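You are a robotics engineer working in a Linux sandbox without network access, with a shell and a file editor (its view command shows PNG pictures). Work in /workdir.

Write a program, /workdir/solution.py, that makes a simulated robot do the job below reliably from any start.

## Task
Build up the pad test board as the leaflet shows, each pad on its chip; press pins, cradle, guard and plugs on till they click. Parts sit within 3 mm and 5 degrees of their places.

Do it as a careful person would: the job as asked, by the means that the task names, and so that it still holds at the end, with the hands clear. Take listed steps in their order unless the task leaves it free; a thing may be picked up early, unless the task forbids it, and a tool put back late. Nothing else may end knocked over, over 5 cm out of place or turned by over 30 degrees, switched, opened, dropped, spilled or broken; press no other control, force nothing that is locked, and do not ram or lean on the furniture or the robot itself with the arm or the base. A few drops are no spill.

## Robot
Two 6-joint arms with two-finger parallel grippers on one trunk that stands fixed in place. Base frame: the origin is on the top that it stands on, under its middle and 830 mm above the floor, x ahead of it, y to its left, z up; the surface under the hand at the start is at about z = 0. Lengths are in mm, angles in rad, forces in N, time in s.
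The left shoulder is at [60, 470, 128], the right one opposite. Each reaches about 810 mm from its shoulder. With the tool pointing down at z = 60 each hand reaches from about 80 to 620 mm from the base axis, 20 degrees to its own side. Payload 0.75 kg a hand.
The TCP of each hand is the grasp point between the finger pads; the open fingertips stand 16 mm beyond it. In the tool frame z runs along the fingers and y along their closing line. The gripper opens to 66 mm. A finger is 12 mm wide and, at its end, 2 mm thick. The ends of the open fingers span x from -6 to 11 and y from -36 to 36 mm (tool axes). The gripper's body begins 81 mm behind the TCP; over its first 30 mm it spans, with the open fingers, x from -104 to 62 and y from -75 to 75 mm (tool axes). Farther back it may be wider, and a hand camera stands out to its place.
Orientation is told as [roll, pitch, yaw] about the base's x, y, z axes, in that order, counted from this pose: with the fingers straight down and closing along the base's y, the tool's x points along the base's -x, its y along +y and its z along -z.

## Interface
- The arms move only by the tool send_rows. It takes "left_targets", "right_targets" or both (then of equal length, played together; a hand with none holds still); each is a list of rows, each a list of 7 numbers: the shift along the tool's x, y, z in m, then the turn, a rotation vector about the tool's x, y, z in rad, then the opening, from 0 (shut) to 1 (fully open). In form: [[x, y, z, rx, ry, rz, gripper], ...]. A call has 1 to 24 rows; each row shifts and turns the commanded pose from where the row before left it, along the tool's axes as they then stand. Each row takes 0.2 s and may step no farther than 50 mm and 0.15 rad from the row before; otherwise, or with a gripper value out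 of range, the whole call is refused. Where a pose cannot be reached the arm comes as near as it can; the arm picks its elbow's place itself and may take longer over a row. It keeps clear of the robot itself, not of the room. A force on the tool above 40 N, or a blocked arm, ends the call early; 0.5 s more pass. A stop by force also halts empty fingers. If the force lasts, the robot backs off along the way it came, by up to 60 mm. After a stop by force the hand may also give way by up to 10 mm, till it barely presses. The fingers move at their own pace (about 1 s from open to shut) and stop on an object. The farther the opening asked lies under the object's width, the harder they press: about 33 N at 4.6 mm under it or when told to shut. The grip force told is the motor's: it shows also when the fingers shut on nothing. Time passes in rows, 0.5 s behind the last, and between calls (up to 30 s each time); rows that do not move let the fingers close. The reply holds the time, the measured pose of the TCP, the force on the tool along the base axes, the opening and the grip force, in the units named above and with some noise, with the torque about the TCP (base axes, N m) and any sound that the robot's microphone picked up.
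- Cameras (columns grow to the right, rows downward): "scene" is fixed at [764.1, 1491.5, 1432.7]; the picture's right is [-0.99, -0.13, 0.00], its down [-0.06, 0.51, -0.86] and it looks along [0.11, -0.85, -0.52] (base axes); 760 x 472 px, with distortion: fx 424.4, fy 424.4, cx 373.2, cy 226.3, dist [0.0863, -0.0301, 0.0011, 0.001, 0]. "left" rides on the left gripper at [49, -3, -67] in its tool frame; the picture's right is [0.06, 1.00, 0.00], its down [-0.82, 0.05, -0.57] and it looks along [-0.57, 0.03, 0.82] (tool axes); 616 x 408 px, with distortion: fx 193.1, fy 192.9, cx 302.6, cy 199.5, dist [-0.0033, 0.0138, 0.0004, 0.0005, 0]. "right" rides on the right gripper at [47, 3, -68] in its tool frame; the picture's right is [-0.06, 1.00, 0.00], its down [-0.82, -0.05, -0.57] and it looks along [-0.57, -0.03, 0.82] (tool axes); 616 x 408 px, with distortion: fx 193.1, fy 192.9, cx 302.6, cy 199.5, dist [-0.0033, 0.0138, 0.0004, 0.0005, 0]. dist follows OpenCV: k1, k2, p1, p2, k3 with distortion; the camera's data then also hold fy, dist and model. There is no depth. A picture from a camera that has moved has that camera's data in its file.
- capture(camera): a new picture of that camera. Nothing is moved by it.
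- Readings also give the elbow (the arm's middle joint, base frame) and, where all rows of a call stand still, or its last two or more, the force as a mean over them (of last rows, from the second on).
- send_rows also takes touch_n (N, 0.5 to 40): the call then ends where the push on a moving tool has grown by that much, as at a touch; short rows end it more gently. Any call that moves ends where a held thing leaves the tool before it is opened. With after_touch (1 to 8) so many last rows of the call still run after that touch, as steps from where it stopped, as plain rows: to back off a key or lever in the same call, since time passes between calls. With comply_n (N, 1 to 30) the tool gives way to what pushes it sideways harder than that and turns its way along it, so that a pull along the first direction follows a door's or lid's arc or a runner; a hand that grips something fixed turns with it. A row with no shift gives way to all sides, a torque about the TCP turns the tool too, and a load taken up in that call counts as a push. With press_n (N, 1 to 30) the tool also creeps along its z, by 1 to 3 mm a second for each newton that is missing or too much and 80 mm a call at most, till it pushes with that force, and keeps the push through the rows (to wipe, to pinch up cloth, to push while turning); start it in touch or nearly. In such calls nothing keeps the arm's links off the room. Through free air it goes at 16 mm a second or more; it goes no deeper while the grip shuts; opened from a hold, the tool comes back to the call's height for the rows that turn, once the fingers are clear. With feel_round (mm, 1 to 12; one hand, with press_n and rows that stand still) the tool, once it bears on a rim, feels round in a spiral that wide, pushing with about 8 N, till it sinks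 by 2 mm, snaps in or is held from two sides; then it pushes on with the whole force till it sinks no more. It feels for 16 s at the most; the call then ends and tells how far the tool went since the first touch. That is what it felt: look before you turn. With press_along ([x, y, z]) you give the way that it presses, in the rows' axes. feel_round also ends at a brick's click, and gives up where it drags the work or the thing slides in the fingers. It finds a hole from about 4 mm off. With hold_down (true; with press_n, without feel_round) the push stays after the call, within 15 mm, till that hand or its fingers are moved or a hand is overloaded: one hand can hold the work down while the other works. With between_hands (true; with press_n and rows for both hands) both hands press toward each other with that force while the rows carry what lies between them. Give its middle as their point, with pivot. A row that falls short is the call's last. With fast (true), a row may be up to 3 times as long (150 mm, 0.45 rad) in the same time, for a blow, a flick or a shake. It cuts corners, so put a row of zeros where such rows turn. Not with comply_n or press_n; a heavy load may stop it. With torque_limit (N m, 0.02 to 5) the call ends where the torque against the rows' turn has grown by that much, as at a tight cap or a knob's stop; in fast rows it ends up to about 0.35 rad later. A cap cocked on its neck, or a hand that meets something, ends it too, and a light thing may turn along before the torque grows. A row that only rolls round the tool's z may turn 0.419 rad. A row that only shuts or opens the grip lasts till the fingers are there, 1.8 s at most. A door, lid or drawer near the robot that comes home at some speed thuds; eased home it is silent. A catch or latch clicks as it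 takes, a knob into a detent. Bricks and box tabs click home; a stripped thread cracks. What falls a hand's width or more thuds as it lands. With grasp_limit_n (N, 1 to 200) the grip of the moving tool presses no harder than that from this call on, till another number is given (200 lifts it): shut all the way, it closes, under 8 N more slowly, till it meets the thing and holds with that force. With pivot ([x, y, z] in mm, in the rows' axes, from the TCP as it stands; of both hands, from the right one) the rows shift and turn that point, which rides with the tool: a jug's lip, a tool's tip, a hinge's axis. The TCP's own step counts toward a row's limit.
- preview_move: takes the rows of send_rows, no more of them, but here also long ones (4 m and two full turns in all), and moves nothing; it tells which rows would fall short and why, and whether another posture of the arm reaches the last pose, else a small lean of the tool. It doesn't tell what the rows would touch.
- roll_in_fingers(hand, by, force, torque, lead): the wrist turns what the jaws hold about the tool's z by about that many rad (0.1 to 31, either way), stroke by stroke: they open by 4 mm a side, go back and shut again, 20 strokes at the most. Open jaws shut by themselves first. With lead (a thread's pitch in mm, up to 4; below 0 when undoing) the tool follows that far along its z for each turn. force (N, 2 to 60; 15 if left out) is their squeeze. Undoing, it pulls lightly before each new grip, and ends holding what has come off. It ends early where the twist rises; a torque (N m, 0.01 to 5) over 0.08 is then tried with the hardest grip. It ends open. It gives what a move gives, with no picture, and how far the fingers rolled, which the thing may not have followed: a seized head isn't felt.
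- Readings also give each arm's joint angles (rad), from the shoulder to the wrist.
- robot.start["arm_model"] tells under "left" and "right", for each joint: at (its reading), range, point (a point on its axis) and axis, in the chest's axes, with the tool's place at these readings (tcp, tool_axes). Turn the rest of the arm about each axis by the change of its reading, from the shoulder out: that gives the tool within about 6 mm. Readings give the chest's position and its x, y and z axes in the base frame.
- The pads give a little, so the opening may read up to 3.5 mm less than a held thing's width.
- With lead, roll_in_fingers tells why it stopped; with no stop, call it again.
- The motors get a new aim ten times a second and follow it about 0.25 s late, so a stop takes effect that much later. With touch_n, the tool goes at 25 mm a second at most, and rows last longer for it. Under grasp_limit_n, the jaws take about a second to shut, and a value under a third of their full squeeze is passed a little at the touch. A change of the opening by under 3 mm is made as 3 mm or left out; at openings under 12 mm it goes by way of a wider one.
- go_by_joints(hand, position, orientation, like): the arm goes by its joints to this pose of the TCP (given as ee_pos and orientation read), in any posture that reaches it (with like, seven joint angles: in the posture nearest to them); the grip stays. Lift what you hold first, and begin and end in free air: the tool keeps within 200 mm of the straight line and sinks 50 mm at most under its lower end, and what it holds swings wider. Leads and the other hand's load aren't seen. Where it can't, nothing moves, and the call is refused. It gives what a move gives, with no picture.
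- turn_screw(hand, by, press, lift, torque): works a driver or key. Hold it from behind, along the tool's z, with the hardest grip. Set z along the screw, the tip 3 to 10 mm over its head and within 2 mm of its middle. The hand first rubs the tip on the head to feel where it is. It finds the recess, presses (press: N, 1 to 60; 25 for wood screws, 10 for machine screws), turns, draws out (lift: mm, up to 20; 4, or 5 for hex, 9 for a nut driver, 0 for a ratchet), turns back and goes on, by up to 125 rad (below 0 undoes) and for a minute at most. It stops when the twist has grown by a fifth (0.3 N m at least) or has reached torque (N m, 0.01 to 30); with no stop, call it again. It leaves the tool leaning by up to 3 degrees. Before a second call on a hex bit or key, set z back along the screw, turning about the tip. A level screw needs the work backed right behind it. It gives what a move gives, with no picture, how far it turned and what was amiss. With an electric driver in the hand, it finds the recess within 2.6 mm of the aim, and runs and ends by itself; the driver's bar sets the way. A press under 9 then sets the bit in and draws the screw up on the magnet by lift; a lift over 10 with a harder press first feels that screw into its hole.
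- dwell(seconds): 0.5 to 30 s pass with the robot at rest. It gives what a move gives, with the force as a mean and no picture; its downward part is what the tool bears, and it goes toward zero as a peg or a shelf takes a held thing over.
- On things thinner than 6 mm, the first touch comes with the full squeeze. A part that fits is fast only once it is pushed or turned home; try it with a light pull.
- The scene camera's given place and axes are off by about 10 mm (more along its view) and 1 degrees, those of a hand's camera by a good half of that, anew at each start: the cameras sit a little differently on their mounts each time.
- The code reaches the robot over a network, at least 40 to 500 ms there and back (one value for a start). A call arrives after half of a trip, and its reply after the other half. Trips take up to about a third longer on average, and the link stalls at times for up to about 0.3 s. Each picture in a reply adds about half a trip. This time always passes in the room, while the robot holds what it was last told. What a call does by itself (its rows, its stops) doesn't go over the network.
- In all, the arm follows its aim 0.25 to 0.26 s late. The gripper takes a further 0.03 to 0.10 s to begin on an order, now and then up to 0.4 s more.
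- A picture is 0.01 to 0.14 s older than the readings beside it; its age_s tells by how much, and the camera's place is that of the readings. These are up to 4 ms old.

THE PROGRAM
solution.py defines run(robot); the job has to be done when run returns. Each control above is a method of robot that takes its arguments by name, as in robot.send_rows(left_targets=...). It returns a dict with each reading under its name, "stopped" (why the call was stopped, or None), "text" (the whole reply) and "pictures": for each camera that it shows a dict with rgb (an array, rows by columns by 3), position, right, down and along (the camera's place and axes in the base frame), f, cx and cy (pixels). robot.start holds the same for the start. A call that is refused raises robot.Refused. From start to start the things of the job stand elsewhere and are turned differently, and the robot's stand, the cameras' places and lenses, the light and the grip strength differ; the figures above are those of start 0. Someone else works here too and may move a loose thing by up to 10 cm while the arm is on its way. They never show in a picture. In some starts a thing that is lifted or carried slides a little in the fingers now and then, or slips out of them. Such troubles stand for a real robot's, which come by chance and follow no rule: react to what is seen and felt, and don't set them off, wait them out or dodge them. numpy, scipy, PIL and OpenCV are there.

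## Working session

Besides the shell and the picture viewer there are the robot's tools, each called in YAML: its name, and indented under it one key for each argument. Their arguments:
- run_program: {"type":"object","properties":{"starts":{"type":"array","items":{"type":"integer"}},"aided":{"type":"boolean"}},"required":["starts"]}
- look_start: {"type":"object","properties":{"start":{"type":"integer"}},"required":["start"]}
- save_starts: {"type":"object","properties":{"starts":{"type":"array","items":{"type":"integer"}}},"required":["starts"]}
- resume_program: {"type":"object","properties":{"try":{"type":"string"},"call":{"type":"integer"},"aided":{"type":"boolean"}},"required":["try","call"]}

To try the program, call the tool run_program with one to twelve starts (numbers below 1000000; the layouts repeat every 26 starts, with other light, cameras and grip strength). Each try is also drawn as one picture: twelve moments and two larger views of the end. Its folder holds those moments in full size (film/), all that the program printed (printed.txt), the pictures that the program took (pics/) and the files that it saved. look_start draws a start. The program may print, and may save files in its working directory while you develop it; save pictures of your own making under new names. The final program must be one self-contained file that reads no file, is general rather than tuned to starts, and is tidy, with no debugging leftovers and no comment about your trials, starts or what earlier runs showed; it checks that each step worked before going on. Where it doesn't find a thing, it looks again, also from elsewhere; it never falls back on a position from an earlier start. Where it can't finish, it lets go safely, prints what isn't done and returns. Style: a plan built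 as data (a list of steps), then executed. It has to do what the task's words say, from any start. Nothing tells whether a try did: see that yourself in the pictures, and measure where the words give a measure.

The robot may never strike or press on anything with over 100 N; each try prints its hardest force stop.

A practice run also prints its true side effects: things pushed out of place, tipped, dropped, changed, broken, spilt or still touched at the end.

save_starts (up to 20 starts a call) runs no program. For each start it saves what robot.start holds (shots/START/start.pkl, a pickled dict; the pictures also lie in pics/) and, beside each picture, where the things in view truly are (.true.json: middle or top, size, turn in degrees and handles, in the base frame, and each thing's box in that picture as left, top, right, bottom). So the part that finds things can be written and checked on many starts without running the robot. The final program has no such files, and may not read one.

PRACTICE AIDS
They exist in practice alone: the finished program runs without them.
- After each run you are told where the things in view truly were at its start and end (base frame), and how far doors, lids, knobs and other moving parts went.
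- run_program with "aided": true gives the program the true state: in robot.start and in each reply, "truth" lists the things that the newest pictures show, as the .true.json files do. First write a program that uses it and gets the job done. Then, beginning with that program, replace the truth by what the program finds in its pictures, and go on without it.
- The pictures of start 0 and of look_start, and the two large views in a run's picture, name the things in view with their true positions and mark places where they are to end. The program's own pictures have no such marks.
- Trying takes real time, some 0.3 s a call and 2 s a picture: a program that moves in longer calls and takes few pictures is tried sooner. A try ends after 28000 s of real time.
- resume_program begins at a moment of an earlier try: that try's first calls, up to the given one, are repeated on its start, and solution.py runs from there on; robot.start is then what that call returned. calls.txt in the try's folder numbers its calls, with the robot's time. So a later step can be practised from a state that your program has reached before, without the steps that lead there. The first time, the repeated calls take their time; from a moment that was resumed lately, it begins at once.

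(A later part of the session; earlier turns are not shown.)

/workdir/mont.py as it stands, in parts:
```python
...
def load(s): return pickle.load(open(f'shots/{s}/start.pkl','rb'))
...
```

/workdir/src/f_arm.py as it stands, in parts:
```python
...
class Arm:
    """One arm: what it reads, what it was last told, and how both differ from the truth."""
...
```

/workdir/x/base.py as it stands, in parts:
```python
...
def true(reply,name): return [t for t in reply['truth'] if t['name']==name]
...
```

```bash
cd /workdir; cat src/f_arm.py src/g_calib.py; cat x/base.py
```

```text
# ---------------------------------------------------------------- arm control

OPEN = 66.0
PLAY = np.array([2.5, 15, 4, 2.5, 3, 3.5]) / 1000
SAG = np.array([0, -12, -9, 0, 0, 0]) / 1000
NOTICEABLE = np.array([0.5, 1.5, 0.7, 1.5, 1.5, 3]) / 1000


class Arm:
    """One arm: what it reads, what it was last told, and how both differ from the truth."""

    def __init__(self, robot, name):
        self.robot, self.name = robot, name
        self.told = Linkage(robot.start["arm_model"][name], robot.start["chest position"])
        self.link, self.width = copy.copy(self.told), OPEN
        self.mount = inverse(self.read(robot.start)) @ camera_pose(robot.start["pictures"][name])
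        self.lens = self.mount
        self.aim, self.slack = self.q + SAG, np.zeros(6)

    def read(self, reply):
        orientation = Rotation.from_euler("xyz", reply[self.name + "_orientation"]).as_matrix()
        tool = pose(orientation @ DOWNWARD, reply[self.name + "_ee_pos"])
        self.q = self.told.solve(tool)[0]
        self.opening = reply[self.name + "_opening"]
        self.force = np.array(reply[self.name + "_ft_force"])
        self.reply = reply
        return tool

    @property
    def tool(self):
        return self.link.forward(self.q)

    def send(self, aims, rest=0, **options):
        """Take the motors' aim through these joint angles, then rest; False if it was cut short."""
        steps = []
        for aim in aims:
            count = 1
            while True:
                poses = self.told.forward(np.linspace(self.aim, aim, count + 1))
                moves = np.array([to_twist(inverse(a) @ b) for a, b in zip(poses, poses[1:])])
                if norm(moves[:, :3], axis=1).max() < 48 and norm(moves[:, 3:], axis=1).max() < 0.145:
                    break
                count += 1
            steps.extend(moves)
            self.aim = aim
        rows = [[*(step[:3] / 1000).tolist(), *step[3:].tolist(), float(self.width / OPEN)]
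                for step in steps + [np.zeros(6)] * rest]
        for first in range(0, len(rows), 24):
            self.read(self.robot.send_rows(**{self.name + "_targets": rows[first:first + 24]}, **options))
            cut_short = self.reply["stopped"] or "out of reach" in self.reply["text"]
            if cut_short or "press_n" in options:
                self.aim, self.slack = self.q + SAG, np.zeros(6)
                return not cut_short
        return True

    def follow(self, path, rest=1, **options):
        """Go through joint angles, leading each joint by the play that its friction causes."""
        path = np.vstack([self.q, path])
        bias, slack, aims = self.aim - self.q - self.slack, self.slack, []
        for before, after in zip(path, path[1:]):
            slack = np.where(np.abs(after - before) > NOTICEABLE, np.sign(after - before) * PLAY, slack / 2)
            aims.append(after + bias + slack)
        done = self.send(aims, rest, **options)
        if done:
            short = np.where(np.abs(path[-1] - path[0]) > 0.05, -0.3 * slack, path[-1] - self.q)
            self.slack = np.clip(slack + short, -PLAY, PLAY)
            self.aim = self.q + SAG + np.clip(self.aim - self.q - SAG, -0.05, 0.05)
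        return done

    def line(self, target, pace=25.0, **options):
        """Move the tool straight to a pose, by pace mm a row."""
        return self.follow(self.link.solve(between(self.tool, target, pace))[0], **options)

    def settle(self, target, across=0.5, along=1.0, tries=8, point=(0, 0, 0)):
        """Creep until a point of the tool is where it belongs at the target pose."""
        for attempt in range(tries + 1):
            error = apply(target, point) - apply(self.tool, point)
            level = norm(to_twist(inverse(self.tool) @ target)[3:]) < 1.2 * DEG
            close = level and norm(error[:2]) < across and abs(error[2]) < along
            if close or attempt == tries:
                return close
            if level:
                levers = self.link.levers(self.q, apply(self.tool, point))[0][:3]
                step = np.r_[np.linalg.solve(levers.T, error), 0, 0, 0]
            else:
                step = self.link.solve(target)[0] - self.q
            if not self.follow([self.q + (0.8 if norm(error) < 3 else 1) * step]):
                return False

    def grip(self, width, **options):
        self.width = np.clip(width, 0, OPEN)
        return self.send([], 1, **options)

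    def look(self):
        self.read(self.robot.dwell(seconds=0.5))
        picture = self.robot.capture(camera=self.name)["pictures"][self.name]
        return Shot(picture, self, self.told.solve(camera_pose(picture) @ inverse(self.mount))[0])


# ---------------------------------------------------------------- calibration

def whitening(information, millimetres, degrees):
    """The matrix that scales a fit's error to unit noise, with an allowance for the model's flaws."""
    covariance = np.linalg.inv(information / 2 + 1e-9 * np.eye(6))
    return np.linalg.cholesky(np.linalg.inv(covariance + np.diag(spread(millimetres, degrees) ** 2))).T


def find_lens(arm, shots):
    """Place the camera on its hand from pictures of the fingers; True if they fit."""
    rng, arm.lens = np.random.default_rng(0), arm.mount
    views = []
    for shot in shots:
        view = copy.copy(shot)
        view.camera, view.free = np.eye(4), np.ones_like(shot.free)
        view.only = finger_shape(shot.opening)
        views.append(view)
    nominal, sigma = inverse(arm.mount), spread(8, 0.6)
    best = Fit(nominal, 0, 0, None)
    for attempt in range(300):
        start = nominal @ shift(*rng.normal(size=3) * min(attempt, 7))
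        fit = fit_shape(views, None, nominal, sigma, (10, 7, 4, 2.5, 1.5), start)
        best = max(best, fit, key=lambda f: f.score)
        if best.score > 0.85 and attempt > 5:
            break
    arm.lens = inverse(best.pose)
    arm.lens_fit = (arm.lens, whitening(best.information, 0.1, 0.05))
    return best.score > 0.6


def adjust(arms, sightings, board):
    """Set the arms' offsets so that all sightings of the board agree; return the board's pose."""
    sigma = np.tile(np.r_[[1.2] * 3, [3.5 * DEG] * 6, spread(8, 0.6), spread((4, 4, 2), (0.5, 0.5, 0.1))], len(arms))
    groups = [[(shot.q, seen, weight) for shot, seen, weight in sightings if shot.arm is arm]
              for arm in arms]

    def errors(x):
        result = [x[3:] / sigma, x[:3] / (50, 50, 0.3)]
        where = flat(board[0, 3] + x[0], board[1, 3] + x[1], 0, heading(board) + x[2])
        for arm, group, values in zip(arms, groups, x[3:].reshape(len(arms), -1)):
            arm.link.tip, arm.link.offsets = values[:3], values[3:9]
            arm.lens = arm.mount @ from_twist(values[9:15])
            arm.link.stand = arm.told.stand @ from_twist(values[15:])
            result.append(arm.lens_fit[1] @ to_twist(arm.lens @ inverse(arm.lens_fit[0])))
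            if group:
                q, seen, weight = map(np.array, zip(*group))
                miss = np.linalg.inv(arm.link.forward(q) @ arm.lens @ seen) @ where
                result.append(np.einsum("nij,nj->ni", weight, to_twist(miss)).ravel())
        return np.concatenate(result)

    start = [np.r_[arm.link.tip, arm.link.offsets, to_twist(inverse(arm.mount) @ arm.lens),
                   to_twist(inverse(arm.told.stand) @ arm.link.stand)] for arm in arms]
    x = least_squares(errors, np.concatenate([np.zeros(3), *start]), loss="soft_l1", f_scale=2,
                      x_scale=np.r_[5, 5, 0.02, sigma]).x
    errors(x)
    return flat(board[0, 3] + x[0], board[1, 3] + x[1], 0, heading(board) + x[2])


import pickle
np.set_printoptions(linewidth=200,suppress=True,precision=2)
BOARD=board_shape(3); BOARD6=board_shape(7)
def ok_q(a,T):
    q,d=a.link.solve(T); e,w,_,_=a.link.chain(q)
    return 230<d<592 and .3<q[4]<2.05 and abs(q[3])<1.7 and abs(q[5])<2.85 and q[1]<1.15 and max(T[0,3],w[0])<400
def goto(a,T,low=150):
    if a.tool[2,3]<low-10: a.line(shift(0,0,low-a.tool[2,3])@a.tool,rest=0)
    U=shift(0,0,max(0,low-T[2,3]))@T
    if not ok_q(a,U): U=T
    q=a.link.solve(U)[0]; n=int(np.abs(q-a.q).max()/.1)+2
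    a.follow(np.linspace(a.q,q,n+1)[1:])
    if U is not T and T[2,3]<low: a.line(T)
    if a.reply['stopped'] or 'reach' in a.reply['text']: print('GOTO',a.reply['text'][:200])
def park(a): goto(a,pose(DOWNWARD,(260,a.link.stand[1,3]*1.05,300)))
def view(a,P,dist,rng,tilt=45,zmin=90,near=None,wide=.25):
    for k in range(2000):
        R=(turn('z',rng.uniform(-np.pi,np.pi))@turn('y',rng.uniform(-tilt,tilt*.4)*DEG)@turn('x',rng.uniform(-.5,.5)*tilt*DEG))[:3,:3]@DOWNWARD
        d=R@unit(np.array([rng.uniform(-.2,.0),rng.uniform(-wide,wide),1]))
        T=pose(R,P-d*rng.uniform(*dist)-R@a.lens[:3,3])
        body=apply(T,[(x,y,-81) for x in(-104,62) for y in(-75,75)])
        if T[2,3]>zmin and body[:,2].min()>60 and ok_q(a,T) and norm(T[:2,3])>130: return T
def true(reply,name): return [t for t in reply['truth'] if t['name']==name]
def calibrate(robot,n=8):
    arms=[Arm(robot,h) for h in('left','right')]; rng=np.random.default_rng(0); S=[]
    t=true(robot.start,'pad test board')[0]; B=flat(*t['centre'][:2],0,t['yaw']*DEG)
    for a in arms: park(a)
    for a in arms:
        F=[a.look()]; a.grip(20); F.append(a.look()); a.grip(66); print(find_lens(a,F),a.lens[:3,3])
        for k in range(n):
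            goto(a,view(a,B[:3,3],(200,330),rng,zmin=130,wide=.5)); s=a.look(); best=fit_shape([s],BOARD6,B,spread(20,5),(10,8,6,4,3,2,1.5))
            for j in range(150):
                if best.score>.6: break
                g=s.camera@from_twist(rng.normal(size=6)*spread(5,2.5))@inverse(s.camera)@B
                f=fit_shape([s],BOARD6,g,spread(20,5),(10,8,6,4,3,2,1.5))
                if f.score>best.score and f.count>100: best=f
            f=fit_shape([s],BOARD,best.pose,spread(20,5),(3,2,1.5,1.5))
            if f.score>.55: S.append((s,inverse(s.camera)@f.pose,whitening(f.information,.5,.25))); adjust([b for b in arms if hasattr(b,'lens_fit')],S,B)
        park(a)
    B=adjust(arms,S,B); print(len(S),B[:3,3],heading(B)/DEG,[(a.link.tip,a.link.offsets/DEG) for a in arms])
    return arms,B
def pack(s,**k): return dict(rgb=s.rgb,camera=s.camera,free=s.free,focal=s.focal,centre=s.centre,distortion=s.distortion,tool=s.tool,opening=s.opening,hand=s.arm.name,**k)
SH={'pad4':(pad_shape(1.5,4),4),'pad6':(pad_shape(1.5,6),6),'pad8':(pad_shape(1.5,8),8),'heat sink':(sink_shape(2.5),30),'fan cradle':(cradle_shape(2),23),'fan guard':(guard_shape(2),15),'cooling fan':(fan_shape(2),20),'push pin':(pin_shape(1),42),'sensor plug':(plug_shape(1),32)}
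TIP=np.array([3.5,0,16.4]); LOG=[]
def box_grasp(yaw,tilt,floor,top):
    R=(turn('z',yaw)@pose(DOWNWARD)@turn('y',tilt))[:3,:3]; C=np.array([0,0,(floor+top)/2])
    low=floor+4.9*abs(np.sin(tilt)); tip=C+R[:,2]*(C[2]-low)/np.cos(tilt)
    return pose(R,tip-R@TIP)
def rod_grasp(tilt,centre,depth):
    R=(pose(DOWNWARD)@turn('y',tilt))[:3,:3]
    return pose(R,np.array([0,0,centre])+R[:,2]*depth-R@TIP)
def keep(s,tag,items=()): LOG.append(pack(s,name=tag,items=[(k,w) for k,w in items]))
def dump(): pickle.dump(LOG,open('views.pkl','wb'))
def seed(t,key):
    H=SH[key][1]; return flat(*t['centre'],t['yaw']*DEG),H
def best_fit(S,key,guesses,sigma,n=20):
    rng=np.random.default_rng(0); sh=SH[key][0]
    return max((fit_shape(S,sh,G,sigma,(5,3,2,1.5),G@from_twist(rng.normal(size=6)*sigma*.6*(k>0))) for G in guesses for k in range(n)),key=lambda f:f.score)
def two_looks(a,T,up=55,side=45):
    H=shift(0,0,up)@T; goto(a,shift(0,0,15)@H@shift(0,side,0),0); s1=a.look(); a.line(H); return [s1,a.look()]
def rep(a,tag,T=None): print(tag,f"t{a.reply['time']:.0f} o{a.opening} F",a.force.round().astype(int),*(() if T is None else ((a.tool[:3,3]-T[:3,3]).round(1),f"{norm(to_twist(inverse(a.tool)@T)[3:])/DEG:.1f}")),*[l for l in a.reply['text'].split('\n') if not l.startswith(('left_','right_','time','chest','left joints','right joints','stops so'))])
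def take(a,key,W,G,width,**opt):
    T=W@G; a.width=min(66,width+14); a.line(shift(0,0,16)@T,12); a.settle(shift(0,0,16)@T,1,2,4); a.line(T,6); a.settle(T,.8,.8,6); rep(a,'at',T)
    a.grip(0,**opt); rep(a,'shut',T); held=inverse(a.tool)@W; a.line(shift(0,0,50)@T,10); rep(a,'lift',T); s=a.look()
    if a.opening<width-4: return None
    f=fit_shape([s],SH[key][0],s.tool@held,spread(1.5,3),(4,3,2,1.5)); keep(s,'held '+key,[(key,f.pose)])
    print('held',key,round(f.score,2),f.count,to_twist(inverse(s.tool@held)@f.pose)/spread(1,1),a.opening)
    return inverse(s.tool)@f.pose
def see_board(a,B,blockers):
    s=a.look(); s.blockers=blockers(s); f=fit_shape([s],BOARD,B,spread(2,.5),(5,3,2,1.5)); print('board',round(f.score,2),f.count,to_twist(inverse(B)@f.pose)/spread(1,1)); keep(s,'board',[('board',f.pose)]); return f.pose,s
def store(arms,B,**k):
    pickle.dump(dict(arms=[{n:v for n,v in a.__dict__.items() if n not in('robot','reply','link','told')} for a in arms],links=[(a.link.__dict__,a.told.__dict__) for a in arms],B=B,**k),open('state.pkl','wb'))
def restore(robot,path):
    d=pickle.load(open(path,'rb')); arms=[]
    for v,(l,t) in zip(d['arms'],d['links']):
        a=Arm.__new__(Arm); a.__dict__.update(v); a.robot=robot; a.link=Linkage.__new__(Linkage); a.link.__dict__.update(l); a.told=Linkage.__new__(Linkage); a.told.__dict__.update(t); a.read(robot.dwell(seconds=.5)); a.aim=a.q+SAG; a.width=a.opening; arms.append(a)
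    return arms,d
def find_rod(a,key,tr,rng):
    H=SH[key][1]; C=np.array(tr['centre'])+(5,-3,1.5); S=[]
    T=view(a,C,(130,150),rng,tilt=15,zmin=65); a.width=66; goto(a,T,130); S.append(a.look()); a.line(T@shift(0,45,0)); S.append(a.look())
    f=best_fit(S,key,[flat(*C,k*np.pi/8)@turn('y',tr['tilt']*DEG)@shift(0,0,-H/2) for k in range(16)],spread(3,(6,6,.1)),5); keep(S[1],key,[(key,f.pose)])
    W=f.pose; z=W[:3,2]; y=unit(np.cross(z,UP)); W[:3,:3]=np.c_[np.cross(y,z),y,z]; print(key,round(f.score,2),apply(W,(0,0,H/2)),z); return W
def rod_plan(a,W,B,goal,centre,tilts,outward):
    best=None
    for tilt in tilts:
        for flip in(0,np.pi):
            G=turn('z',flip)@rod_grasp(tilt*DEG,centre,4.5)
            if (W@G)[2,2]>-.5 or not ok_q(a,W@G) or not ok_q(a,shift(0,0,50)@W@G): continue
            for yaw in np.arange(24)*15*DEG:
                P=goal@turn('z',yaw); T=B@P@G; back=-(P@G)[:3,2]
                if ok_q(a,T) and ok_q(a,shift(0,0,50)@T):
                    q=a.link.solve(T)[0]; c=-unit(back[:2])@outward+abs(q[3])*.3
                    if best is None or c<best[0]: best=(c,G,P,tilt)
        if best: break
    print('plan',best and (best[0],best[3])); return best
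def push(a,T,tag,**k):
    a.send([],k.pop('rows',6),press_along=(a.tool[:3,:3].T@-UP).tolist(),**k); rep(a,tag,T)
def box_job(a,B,tr,key,floor,width,goal,depth,force,yaws=(0,np.pi),off=(0,0),feel=False,placed=()):
    H=SH[key][1]; W=shift(3,-3,1)@seed(tr,key)[0]; G=box_grasp(0,0,floor,H); a.width=66
    gs=[W@shift(0,0,-H/2)] if tr['tilt']<3 else [W@pose(rotvec(np.array([np.cos(k),np.sin(k),0])*tr['tilt']*DEG))@shift(0,0,-H/2) for k in range(7)]
    k=min(yaws,key=lambda y:abs(a.link.solve(gs[0]@turn('z',y)@G)[0][5])); gs=[g@turn('z',k) for g in gs]
    goto(a,shift(0,0,70)@gs[0]@G); S=two_looks(a,gs[0]@G); f=best_fit(S,key,gs,spread((4,4,2),3),12); print(key,round(f.score,2),apply(f.pose,(0,0,H/2))-tr['centre']); W=f.pose; keep(S[1],key,[(key,W)])
    held=take(a,key,W,G,width)
    if held is None: a.grip(66); return box_job(a,B,tr,key,floor,width,goal,depth,force,yaws,off,feel,placed)
    goal=min((goal@turn('z',y) for y in(0,np.pi)),key=lambda g:abs(a.link.solve(B@g@G)[0][5]))
    goto(a,shift(0,0,depth+35)@B@goal@inverse(held)@shift(0,60,0),160); B1,s=see_board(a,B,lambda s:[(SH[key][0],s.tool@held)]+[(SH[k][0],B@w) for k,w in placed])
    T=B1@shift(*off)@goal@inverse(held); a.line(shift(0,0,depth+20)@T); a.line(shift(0,0,depth+3)@T,8); print(a.settle(shift(0,0,depth+3)@T,.4,point=held[:3,3])); T=B1@goal@inverse(held); rep(a,'over',T)
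    if feel: push(a,T,'feel',press_n=force,feel_round=3)
    else:
        push(a,T,'p3',press_n=3)
        for n in(8,14,20,26):
            if n<=force and 'heard' not in a.reply['text']: push(a,T,f'p{n}',press_n=n)
    a.grip(width+12); a.line(shift(0,0,60)@T,10); s=a.look(); f=fit_shape([s],SH[key][0],B1@goal,spread(2,2),(4,3,2,1.5)); print('after',round(f.score,2),to_twist(inverse(B1@goal)@f.pose)/spread(1,1)); keep(s,'after',[(key,f.pose)])
    return key,goal
```

View /workdir/start0/pics/000_scene.png

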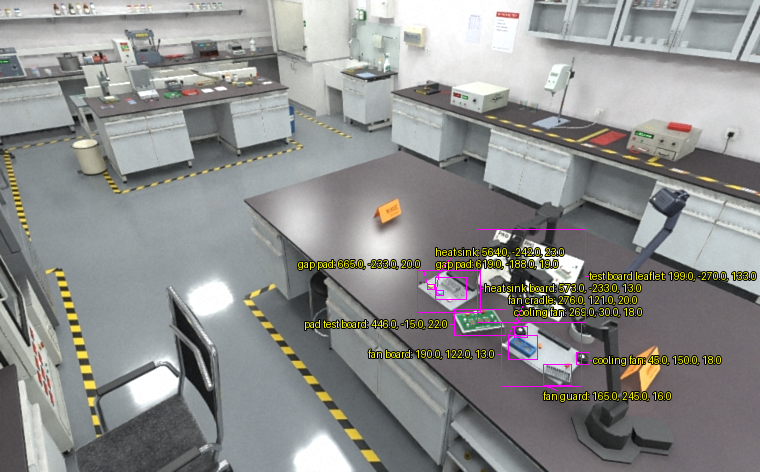

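```bash
cd /workdir; cat x/m2.py x/m3.py x/m4.py; cat devlib.py; cat t22.py; cat start0/pics/000_scene.true.json 2>/dev/null | head -c 1500; ls shots shots/0 runs/012_start2 runs/012_start2/film
```

```text
def run(robot):
    arms,B=calibrate(robot); L,R=arms; a=L; T0=robot.start['truth']
    try:
        for t,x,z in[(6,-36,26.6),(4,0,28.6),(8,36,24.6)]:
            key=f'pad{t}'; tr=[o for o in T0 if o['name']=='gap pad' and o['size'][2]==t][0]; W=seed(tr,key)[0]@shift(0,0,-t/2)
            G=box_grasp(0,0,-.5,t); goto(a,shift(0,0,70)@W@G); S=two_looks(a,W@G); f=best_fit(S,key,[W],spread((4,4,2),2),5); print(key,f.score,f.pose[:3,3]-W[:3,3]); W=f.pose; keep(S[1],key,[(key,W)])
            held=take(a,key,W,G,24,grasp_limit_n=(6,12,200)[[6,4,8].index(t)])
            goal=shift(x,12,z); goto(a,shift(0,0,45)@B@goal@inverse(held)); B1,s=see_board(a,B,lambda s:[(SH[key][0],s.tool@held)])
            T=B1@goal@inverse(held); a.line(shift(0,0,8)@T,10); a.settle(shift(0,0,8)@T); a.line(shift(0,0,1)@T,4); a.settle(shift(0,0,1)@T,.7,.7); rep(a,'put',T); a.grip(32); rep(a,'open',T); a.line(shift(0,0,50)@T,10); s=a.look(); keep(s,'after',[(key,B1@goal)])
        key='heat sink'; tr=true(robot.start,key)[0]; W=seed(tr,key)[0]@shift(0,0,-15); G=box_grasp(0,0,12,30); a.width=66
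        goto(a,shift(0,0,70)@W@G); S=two_looks(a,W@G); f=best_fit(S,key,[W],spread((4,4,2),2),8); print(key,f.score,f.pose[:3,3]-W[:3,3]); W=f.pose
        held=take(a,key,W,G,52,grasp_limit_n=200); goal=shift(0,12,32.6)
        goto(a,shift(0,0,45)@B@goal@inverse(held)); B1,s=see_board(a,B,lambda s:[(SH[key][0],s.tool@held)])
        T=B1@goal@inverse(held); a.line(shift(0,0,17)@T,10); print(a.settle(shift(0,0,17)@T,.4)); rep(a,'over',T); B1,s=see_board(a,B1,lambda s:[(SH[key][0],s.tool@held)])
        for z in(13,9,5,1,-2): a.settle(shift(0,0,z)@T,.5,1,2); rep(a,'down',T)
        a.grip(66); a.line(shift(0,0,60)@T,10); s=a.look(); keep(s,'after',[(key,B1@goal)]); park(a)
        store(arms,B,truth=T0)
    finally: dump()
def run(robot):
    print(list(robot.start))
    arms,d=restore(robot,'/workdir/runs/012_start2/state.pkl'); L,R=arms; a=L; B=shift(0,0,1)@d['B']; T0=d['truth']; rng=np.random.default_rng(0); key='push pin'
    try:
        tr=[t for t in T0 if t['name']==key][1]; W=find_rod(a,key,tr,rng)
        _,G,goal,tilt=rod_plan(a,W,B,shift(-66,-6,37.6-15),36,(45,-45),unit(np.array([-1,-.5])))
        a.width=30; goto(a,shift(0,0,40)@W@G,120); s=a.look(); f=fit_shape([s],SH[key][0],W,spread(1,2),(3,2,1.5)); print(f.score,to_twist(inverse(W)@f.pose)/spread(1,1)); keep(s,key,[(key,f.pose)])
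        held=take(a,key,W,G,14)
        goto(a,shift(0,0,35)@B@goal@inverse(held),130); B1,s=see_board(a,B,lambda s:[(SH[key][0],s.tool@held),(SH['heat sink'][0],B@shift(0,12,31.6))])
        f=fit_shape([s],SH['heat sink'][0],B1@shift(0,12,31.6),spread(.7,.3),(3,2,1.5)); print('sink',f.score,to_twist(inverse(B1@shift(0,12,31.6))@f.pose))
        f=fit_shape([s],SH[key][0],s.tool@held,spread(1,2),(3,2,1.5)); print('pin',f.score,to_twist(inverse(s.tool@held)@f.pose)/spread(1,1)); held=inverse(s.tool)@f.pose; keep(s,key,[(key,f.pose)])
        T=B1@goal@inverse(held); tip=held[:3,3]
        a.line(shift(0,0,18)@T,10); print(a.settle(shift(0,0,18)@T,.4,point=tip)); s=a.look(); keep(s,key,[(key,s.tool@held)])
        for z in(14,10,6,3): a.line(shift(0,0,z)@T); rep(a,f'down{z}',T)
        s=a.look(); keep(s,key,[(key,s.tool@held)])
        down=(a.tool[:3,:3].T@-UP).tolist()
        for n in(5,12,20,30): a.send([],8,press_n=n,press_along=down); rep(a,f'press{n}',T)
        s=a.look(); keep(s,key,[(key,s.tool@held)])
        a.grip(26); rep(a,'open',T); a.line(a.tool@shift(0,0,-30)); s=a.look(); keep(s,key,[(key,B1@goal)])
    finally: dump()
def run(robot):
    arms,d=restore(robot,'/workdir/runs/012_start2/state.pkl'); L,a=arms; B=shift(0,0,1)@d['B']; T0=d['truth']; rng=np.random.default_rng(0)
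    of=lambda k:[t for t in T0 if t['name']==k]; P=[('heat sink',shift(0,12,31.6))]
    try:
        P.append(box_job(a,B,of('fan cradle')[0],'fan cradle',8,57,shift(0,12,49.6),12,26,placed=P))
        for t,x,fl in zip(of('cooling fan'),(-22,22),(False,True)): P.append(box_job(a,B,t,'cooling fan',9.5,40,shift(x,12,64.6),8,8,(0,np.pi/2,np.pi,-np.pi/2),off=(1.2*fl,1.2*fl),feel=fl,placed=P))
        P.append(box_job(a,B,of('fan guard')[0],'fan guard',3,48,shift(0,12,72.6),12,26,placed=P))
        park(a)
    finally: dump()
import glob,os
_src=''.join(open(f).read() for f in sorted(glob.glob('/workdir/src/*.py')))
exec(compile(_src,'SRC','exec'))
import pickle
from dev import zoom,save,pics,camT
def draw(shot,items,sc=3,box=None,grid=0):
    px=[shot.project(apply(w,shot.outline(s,w)[0])) for s,w in items]
    if box is None:
        a=np.vstack(px); 
        if len(a)==0: a=np.array([[0,0],[616,408]])
        box=(max(0,int(a[:,0].min())-15),max(0,int(a[:,1].min())-15),min(616,int(a[:,0].max())+15),min(408,int(a[:,1].max())+15))
    o=zoom(shot.rgb,box,sc,grid)
    for p in px:
        for u,v in p: cv2.circle(o,(int(((u-box[0]+.5)*sc-.5)*8),int(((v-box[1]+.5)*sc-.5)*8)),8,(255,0,255),-1,cv2.LINE_AA,3)
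    return o
def fit_params(make,par,free,views,reaches=(4,3,2,1.5,1.5),sigma=None,verbose=True):
    """views: list of [shot,pose]; joint fit of params and per-view poses"""
    par=dict(par)
    for reach in reaches:
        base=make(par); alts=[make({**par,k:par[k]+1e-3}) for k in free]
        J=[];O=[];W=[]; n=len(free)+6*len(views)
        for i,(shot,w) in enumerate(views):
            tc=inverse(shot.camera)@w; eye=inverse(tc)[:3,3]
            pts,tan=base.edges(eye); ok=~base.hides(eye,pts)&shot.shows(shot.pixels(apply(tc,pts)))
            px,nr=shot.normals(tc,pts[ok],tan[ok]); off,st=shot.crossings(px,nr,reach)
            j=np.zeros((ok.sum(),n))
            for k,a in enumerate(alts):
                q=a.edges(eye)[0]
                if len(q)!=len(pts): continue
                j[:,k]=((shot.pixels(apply(tc,q[ok]))-px)*nr).sum(1)/1e-3
            for k,s in enumerate(np.eye(6)*1e-4): j[:,len(free)+6*i+k]=((shot.pixels(apply(tc@from_twist(s),pts[ok]))-px)*nr).sum(1)/1e-4
            J.append(j);O.append(off);W.append(np.clip((st-.015)/.05,0,1))
        J=np.vstack(J);O=np.concatenate(O);W=np.concatenate(W); x=np.zeros(n)
        D=np.diag(np.r_[np.ones(len(free))*.3,np.tile(1/np.square(spread(30,10) if sigma is None else sigma),len(views))])
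        for s in(1,.6,.4,.3,.3):
            w=W/(1+((O-J@x)/max(s*reach,.5))**2)**2; H=J.T@(J*w[:,None])+D; x=np.linalg.solve(H,J.T@(w*O))
        for k,name in enumerate(free): par[name]+=x[k]
        for i,v in enumerate(views): v[1]=v[1]@from_twist(x[len(free)+6*i:][:6])
    sd=np.sqrt(np.diag(np.linalg.inv(H)))*.5
    if verbose: print(' '.join(f'{k}={par[k]:.2f}({sd[i]:.2f})' for i,k in enumerate(free)), 'score',(W*np.exp(-.5*((O-J@x)/.7)**2)).mean())
    return par
def unpack(d):
    s=Shot.__new__(Shot); s.__dict__.update(d); s.smooth=cv2.GaussianBlur(s.rgb.astype(np.float32),(0,0),.6); s.blockers=[]; return s
def crop(s,P,half,size=300,gamma=.6,upright=True):
    """virtual camera aimed at P, upright"""
    C=s.camera[:3,3]; z=unit(np.array(P)-C); x=unit(np.cross(z,UP)); y=np.cross(z,x); g=np.linspace(-half,half,size)
    X=np.array(P)+g[None,:,None]*x+g[:,None,None]*y
    o=cv2.remap(s.rgb,s.project(X).astype(np.float32),None,cv2.INTER_CUBIC)
    return (255*(o/255.)**gamma).astype(np.uint8)
from devlib import *
for s in(0,1,2,4,5,32,7,8,9,10,11,12):
    L=pickle.load(open(f'runs/007_start{s}/log.pkl','rb')); T=[]
    for tr in [L[0]['truth']]+[l[3].get('truth') or [] for l in L[1:]]:
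        for t in tr:
            if not any(u['name']==t['name'] and norm(np.subtract(u['centre'],t['centre']))<6 for u in T): T.append(t)
    T.sort(key=lambda t:t['name']); ab={'cooling fan':'F','fan board':'FT','fan cradle':'C','fan guard':'G','gap pad':'p','heat sink':'S','heat sink board':'ST','pad test board':'B','push pin':'i','sensor plug':'g','test board leaflet':'L','table sign':'s'}
    print(s,' '.join(f"{ab.get(t['name'],t['name'])}({t['centre'][0]:.0f},{t['centre'][1]:.0f}"+(f",{t['centre'][2]:.0f},t{t['tilt']})" if ab.get(t['name']) in('i','g') else f",y{t['yaw']:.0f}"+(f",t{t['tilt']})" if t['tilt'] else ')')) for t in T if t['name']!='gap pad' and t['name'] in ab))
print({t['name']:t['size'] for t in T})
runs/012_start2:
calls.txt
film
film.png
pics
printed.txt
solution.py
state.pkl
views.pkl

runs/012_start2/film:
00_0s.png
01_18s.png
02_46s.png
03_66s.png
04_88s.png
05_118s.png
06_143s.png
07_181s.png
08_212s.png
09_249s.png
10_310s.png
11_359s.png

shots:
0
1
10
11
12
13
14
15
17
19
2
20
21
23
24
25
26
27
32
4
42
5
7
8
9

shots/0:
pics
start.pkl
```

```bash
cd /workdir; python t22.py; cat show.py; cat dev.py | head -40; ls runs/007_start0/pics | head -30; cat runs/007_start0/solution.py | tail -30
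```

```text
0 F(269,30,y14) F(45,150,y79) FT(190,122,y139) C(276,121,y139) G(165,245,y159) S(564,-242,y135) ST(573,-233,y135) B(446,-15,y18) i(702,-262,14,t114) i(488,-246,14,t83) i(427,-240,14,t112) i(563,-349,32,t0) g(346,126,14,t90) g(119,200,14,t90) g(199,99,14,t90) L(199,-270,y146)
1 F(288,86,y-114) F(366,-38,y83) FT(304,50,y143) C(389,55,y143) G(229,156,y-136) S(662,-309,y134) ST(671,-301,y134) B(474,-150,y-118) i(803,-321,14,t82) i(642,-458,6,t83) i(559,-427,6,t82) i(619,-135,6,t82) g(320,-79,14,t90) g(328,155,14,t90) g(432,101,9,t99) L(214,-274,y144)
2 F(272,-194,y172) F(328,-131,y-58) FT(260,-245,y-90) C(178,-151,y41) G(265,-380,y25,t10) S(277,273,y-90) ST(265,273,y-90) B(240,20,y-90) i(302,125,6,t83) i(363,414,6,t83) i(153,184,12,t75) i(186,177,14,t83) g(190,-327,14,t90) g(259,-275,14,t90) g(65,-228,7,t90) s(470,-550,y-176) L(523,110,y-90)
4 F(582,274,y45) F(642,334,y45) FT(626,287,y45) C(685,206,y83) G(754,348,y-176,t9) S(267,-77,y44) ST(275,-85,y44) B(486,101,y-62) i(354,-154,14,t83) i(186,-229,6,t82) i(217,91,6,t82) i(168,-96,14,t83) g(647,396,14,t90) g(680,427,7,t90) g(507,292,14,t90) L(242,278,y33)
5 F(576,269,y126) F(496,153,y-147) FT(561,231,y46) C(590,118,y134) G(733,234,y80,t10) S(169,-140,y48) ST(178,-147,y48) B(417,-17,y59) i(212,-21,12,t105) i(55,-193,13,t76) i(100,-217,14,t82) i(6,-94,6,t82) g(432,171,14,t127) g(588,351,14,t90) g(643,261,14,t90) s(622,580,y-41) L(217,274,y42)
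32 F(194,-91,y110,t16) F(101,150,y-140,t17) FT(209,60,y135) C(228,49,y155) G(209,198,y79) S(579,-302,y140) ST(587,-293,y140) B(424,-102,y132) i(567,-435,8,t95) i(691,-345,14,t83) i(478,-375,7,t91) i(497,-392,6,t83) g(259,148,14,t90) g(310,-46,6,t90) g(301,134,9,t99) L(210,-301,y134)
7 F(345,-109,y75,t18) F(378,-357,y-90,t19) FT(260,-245,y-90) C(189,-185,y6) G(141,-283,y-84,t13) S(272,270,y-90) ST(260,270,y-90) B(243,40,y-18) i(272,418,6,t83) i(255,156,14,t82) i(393,358,6,t83) i(142,267,8,t95) g(199,-305,14,t90) g(319,-179,14,t90) g(326,-394,6,t90) s(470,-550,y-176) L(513,46,y-95)
8 F(307,-3,y-171) F(232,76,y135) C(129,87,y130,t7) G(335,113,y16) S(645,-325,y133) B(461,-136,y111) i(594,-496,6,t82) i(587,-340,14,t83) i(521,-291,14,t83) i(638,-473,9,t96) g(361,49,14,t90) g(274,198,14,t90) g(128,145,6,t90) L(239,-320,y152)
9 F(704,245,y-1) F(665,400,y-91) C(619,202,y45) G(750,335,y28) S(253,-69,y45) B(472,71,y-21) i(262,92,6,t83) i(265,17,14,t83) i(200,-161,14,t83) i(301,58,9,t95) g(597,309,14,t90) g(685,148,6,t90) g(506,341,6,t90)
10 F(678,358,y171,t16) F(436,260,y134) FT(556,291,y42) C(529,151,y-86) G(664,232,y132,t9) S(187,-79,y46) ST(196,-87,y46) B(400,74,y143) i(149,-214,8,t95) i(8,-118,6,t82) i(56,-57,8,t95) i(174,43,14,t83) g(470,221,14,t90) g(587,444,14,t90) g(627,388,14,t90) s(622,651,y-41) L(158,253,y39)
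11 F(443,153,y-165) F(581,339,y-69) FT(555,216,y45) C(579,73,y-98,t8) G(721,210,y53,t9) S(204,-154,y12) B(357,33,y140) i(248,-85,14,t83) i(90,-227,9,t96) i(212,-75,32,t0) i(174,-108,14,t83) g(492,131,14,t90) g(389,245,6,t90) g(635,268,14,t90) L(191,257,y38)
12 F(202,67,y-156) F(87,210,y-173,t13) C(308,98,y133) G(237,-34,y-76,t7) S(559,-251,y138) B(419,-54,y-132) i(731,-198,6,t82) i(516,-127,13,t108) i(688,-133,6,t82) i(429,-210,6,t83) g(377,146,6,t90) g(81,128,14,t90) g(267,61,14,t90)
{'cooling fan': [40.0, 40.0, 20.0], 'fan cradle': [97.0, 57.0, 23.0], 'fan guard': [92.0, 48.0, 15.0], 'gap pad': [24.0, 24.0, 8.0], 'heat sink': [164.0, 56.0, 30.0], 'pad test board': [200.0, 116.0, 44.0], 'push pin': [14.0, 14.0, 42.0], 'sensor plug': [13.0, 13.0, 32.0]}
import sys,cv2,numpy as np
# show.py out scale rot cols crop files...
out=sys.argv[1]; sc=float(sys.argv[2]); rot=int(sys.argv[3]); cols=int(sys.argv[4]); crop=sys.argv[5]
ims=[]
for f in sys.argv[6:]:
    im=cv2.imread(f)
    if crop!='-':
        a,b,c,d=map(int,crop.split(',')); im=im[b:d,a:c]
    im=cv2.resize(im,None,fx=sc,fy=sc,interpolation=cv2.INTER_CUBIC)
    if rot: im=im[::-1,::-1].copy()
    cv2.putText(im,f.split('/')[-1][:-4],(5,18),0,0.6,(0,0,255),2)
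    ims.append(im)
while len(ims)%cols: ims.append(ims[0]*0)
cv2.imwrite(out,np.vstack([np.hstack(ims[i:i+cols]) for i in range(0,len(ims),cols)]))
import numpy as np,pickle,cv2,glob
from scipy.spatial.transform import Rotation as Rot
from scipy.optimize import least_squares
from lib0 import *
def T_(R,p):
    T=np.eye(4);T[:3,:3]=R;T[:3,3]=p;return T
def camT(p): 
    R=np.array([p['right'],p['down'],p['along']]).T; u,s,v=np.linalg.svd(R); return T_(u@v,p['position'])
def exp6(x): return T_(Rot.from_rotvec(x[3:6]).as_matrix(),x[:3])
def log6(T): return np.r_[T[:3,3],Rot.from_matrix(T[:3,:3]).as_rotvec()]
def proj(p,T,X):
    Y=(np.asarray(X,float)-T[:3,3])@T[:3,:3]; x=Y[...,0]/Y[...,2]; y=Y[...,1]/Y[...,2]; r2=x*x+y*y; k=p['dist']
    f=1+k[0]*r2+k[1]*r2*r2
    return np.stack([p['f']*(x*f+2*k[2]*x*y+k[3]*(r2+2*x*x))+p['cx'],p['fy']*(y*f+k[2]*(r2+2*y*y)+2*k[3]*x*y)+p['cy']],-1)
def corners(t):
    s=np.array(t['size'])/2; c=np.array([[a,b,d] for a in(-1,1) for b in(-1,1) for d in(-1,1)])*s
    return c@Rz(t['yaw']).T+t['centre']
def zoom(im,box,sc,grid=20):
    a,b,c,d=box; o=cv2.resize(im[b:d,a:c],None,fx=sc,fy=sc,interpolation=cv2.INTER_CUBIC)
    if grid:
        for x in range((a//grid+1)*grid,c,grid):
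            X=int((x-a+.5)*sc); cv2.line(o,(X,0),(X,8),(0,255,255),1); cv2.putText(o,str(x),(X-12,20),0,.4,(0,255,255),1)
        for y in range((b//grid+1)*grid,d,grid):
            Y=int((y-b+.5)*sc); cv2.line(o,(0,Y),(8,Y),(0,255,255),1); cv2.putText(o,str(y),(10,Y+4),0,.4,(0,255,255),1)
    return o
def save(f,ims,cols=1):
    if not isinstance(ims,list): ims=[ims]
    H=max(i.shape[0] for i in ims);W=max(i.shape[1] for i in ims)
    ims=[np.pad(i if i.ndim==3 else np.dstack([i]*3),((0,H-i.shape[0]),(0,W-i.shape[1]),(0,0))) for i in ims]
    while len(ims)%cols: ims.append(ims[0]*0)
    cv2.imwrite(f,np.vstack([np.hstack(ims[i:i+cols]) for i in range(0,len(ims),cols)])[:,:,::-1])
def pics(run):
    L=pickle.load(open(f'runs/{run}/log.pkl','rb'))
    return [dict(l[3]['pictures'][l[1]],hand=l[1],read=l[2],tag=l[0],truth=l[3].get('truth')) for l in L if isinstance(l,tuple)]
000_left.json
000_left.png
000_right.json
000_right.png
000_scene.json
000_scene.png
006_left.json
006_left.png
008_left.json
008_left.png
010_left.json
010_left.png
012_left.json
012_left.png
015_left.json
015_left.png
017_right.json
017_right.png
019_right.json
019_right.png
021_right.json
021_right.png
024_right.json
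024_right.png
026_right.json
026_right.png
    def move(s,h,p,R=None,g=None,step=45,**k):
        if R is None:R=s.cmd[h][1]
        if g is None:g=s.g[h]
        rows=s.rows(h,p,R,g,step)
        for i in range(0,len(rows),24):
            r=s.send(**{h+'_targets':rows[i:i+24]},**k)
            if r['stopped']: print('STOP',r['stopped']); break
        s.cmd[h]=(np.array(p,float),R); s.g[h]=g
        if r['stopped']: s.cmd[h]=s.pose(h)
        return r
    def cap(s,h,tag=''):
        r=s.r.capture(camera=h)
        s.log.append((tag,h,{k:v for k,v in s.last.items() if k!='pictures'},r,s.cmd[h] if h in s.cmd else None))
        return r
    def save(s,f='log.pkl'): pickle.dump(s.log,open(f,'wb'))
def Rz(a): return Rot.from_euler('z',a,degrees=True).as_matrix()
def Ry(a): return Rot.from_euler('y',a,degrees=True).as_matrix()
def Rx(a): return Rot.from_euler('x',a,degrees=True).as_matrix()
def run(robot):
    b=Bot(robot)
    for h in('left','right'):
        p=b.cmd[h][0].copy(); p[2]=max(p[2],300); b.move(h,p)
    b.move('right',[330,-400,350]); 
    for h,sg in(('left',1),('right',-1)):
        for x,y,z,yaw,pit in[(170,170,330,-20,10),(300,130,330,-20,0),(420,170,350,-30,-20),(520,380,350,0,-25),(300,380,340,0,0)]:
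            r=b.move(h,[x,sg*y,z],Rz(sg*yaw)@Ry(pit)@R0)
            if 'reach' in r['text']: print('REACH',h,x,y)
            b.cap(h,'survey')
    b.log.insert(0,robot.start)
    b.save()
```

```bash
cd /workdir; python show.py v/a.png 1 0 3 - runs/007_start0/pics/0{00_left,00_right,06_left,08_left,17_right,21_right}.png
```

```text
(no output)
```

View /workdir/v/a.png

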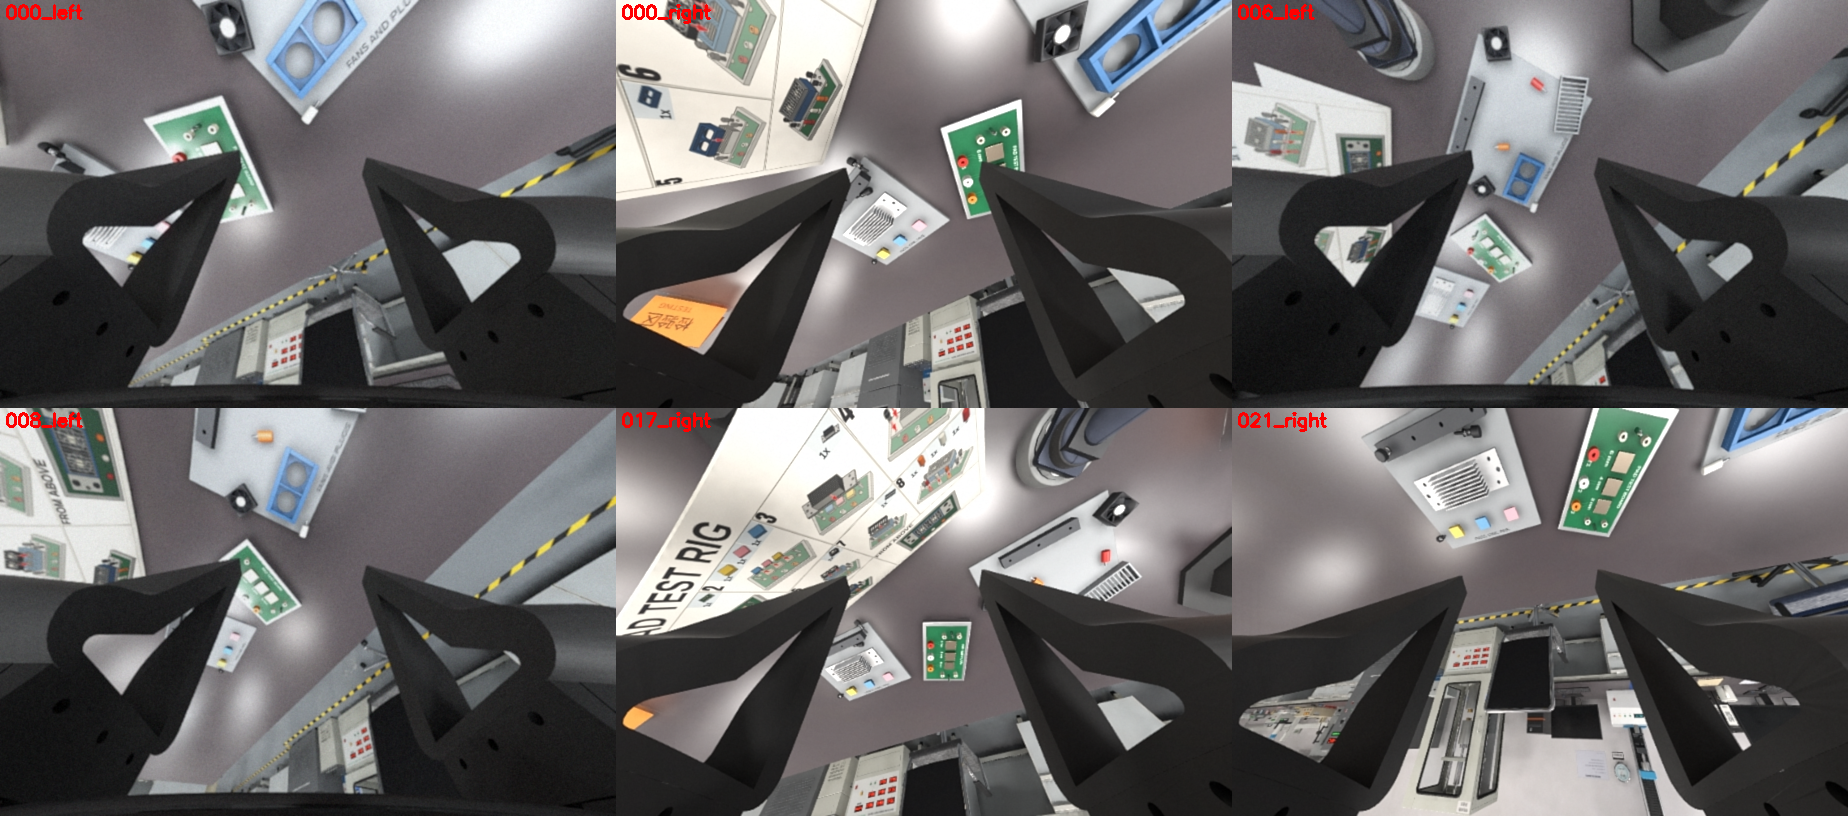

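```bash
cd /workdir; df -h . | tail -1; cat > t23.py <<'E'
from devlib import *
class R: pass
r=R(); r.start=pickle.load(open('shots/0/start.pkl','rb'))
arms=[Arm(r,h) for h in('left','right')]
a=arms[0]; print(a.link.hand,a.link.upper,a.link.fore,a.link.crook,a.link.side,arms[1].link.side,a.link.stand[:3,3],a.link.limits)
print(r.start['arm_model']['left'])
print([k for k in r.start], r.start['text'][:300])
for s in (1,2,4,5,7,9):
    d=pickle.load(open(f'shots/{s}/start.pkl','rb')); print(s,d['left_ee_pos'],d['right_ee_pos'],d['pictures']['scene']['position'],d['chest position'])
E
python t23.py; python - <<'E'
import json,glob
n={}
for f in glob.glob('/workdir/shots/*/pics/*.true.json'):
    d=json.load(open(f)); d=d if isinstance(d,list) else d.get('things',d)
    for t in d: n.setdefault(t['name'],set()).add(tuple(t['size']))
for k,v in n.items(): print(k,v)
E
```

```text
/dev/vda        252G  2.3G   79G   3% /
[  0.           0.         199.71965351] 305.8551454528761 299.9558300816972 0.1960124463775682 -1.0 1.0 [ 60. 470. 128.] [[-3.05433  3.05433]
 [-1.81514  1.22173]
 [ 0.03491  3.10669]
 [-3.05433  3.05433]
 [-1.8326   2.19911]
 [-3.05433  3.05433]]
{'at': [0.91682, 0.35116, 0.0, 1.12591, -0.00035, 1.67901, 0.91455], 'range': [[-3.05433, 3.05433], [-1.81514, 1.22173], [0.0, 0.0], [0.03491, 3.10669], [-3.05433, 3.05433], [-1.8326, 2.19911], [-3.05433, 3.05433]], 'point': [[60.0, 470.0, -48.0], [60.0, 470.0, 0.0], [60.0, 470.0, 0.0], [156.8, 343.7, 261.2], [277.9, 185.7, 280.0], [338.5, 106.7, 289.3], [337.6, 107.9, 184.6]], 'axis': [[0.0, 0.0, -1.0], [0.7937, 0.6083, 0.0], [0.0, 0.0, 0.0], [0.7937, 0.6083, 0.0], [-0.6057, 0.7902, -0.0936], [0.7937, 0.6083, 0.0003], [0.0085, -0.0116, 0.9999]], 'slides': [False, False, False, False, False, False, False], 'tcp':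 [336.9, 109.0, 89.6], 'tool_axes': [[-1.0, 0.0015, 0.0077], [0.0015, 0.9999, 0.0116], [-0.0077, 0.0116, -0.9999]]}
['stopped', 'text', 'time', 'left_ee_pos', 'left_orientation', 'left_ft_force', 'left_wrist_torque', 'left_opening', 'left_gripper_force', 'left_joint angles', 'left_elbow', 'right_ee_pos', 'right_orientation', 'right_ft_force', 'right_wrist_torque', 'right_opening', 'right_gripper_force', 'right_joint angles', 'right_elbow', 'chest position', 'chest axes', 'pictures', 'arm_model'] time: 0.0
left_ee_pos: [337.0, 108.7, 217.6]
left_orientation: [0.012, 0.007, -0.002]
left_ft_force: [0.3, -0.1, 0.9]
left_wrist_torque: [-0.03, 0.01, 0.0]
left_opening: 66.0
left_gripper_force: 0.0
left_joint angles: [0.916, 0.351, 0.0, 1.126, 0.0, 1.679, 0.915]
left_elbow: [157.0, 344.0, 388.9]
ri
1 [353.3, 31.0, 216.3] [332.0, -255.6, 289.3] [1705.7 1321.2 1494.6] [-0.1, -0.0, 128.1]
2 [336.2, 112.0, 217.2] [332.0, -122.2, 216.9] [-968.8 -598.2  988.4] [-0.2, 0.0, 128.1]
4 [270.2, 230.1, 313.8] [286.4, -45.0, 246.0] [2360.4 -893.5  952.6] [-0.1, -0.1, 127.9]
5 [305.8, 179.7, 256.5] [336.0, -111.5, 217.9] [1826.3  -98.7 1455.5] [0.2, -0.0, 128.1]
7 [343.3, 89.9, 238.3] [283.1, -213.1, 305.4] [-1887.   -102.1  1237.2] [0.1, -0.0, 128.2]
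9 [390.2, 328.2, 271.5] [350.7, -48.5, 217.0] [-71.1  18.9 658.5] [0.0, -0.0, 128.0]Traceback (most recent call last):
  File "<stdin>", line 5, in <module>
KeyError: 'size'
```

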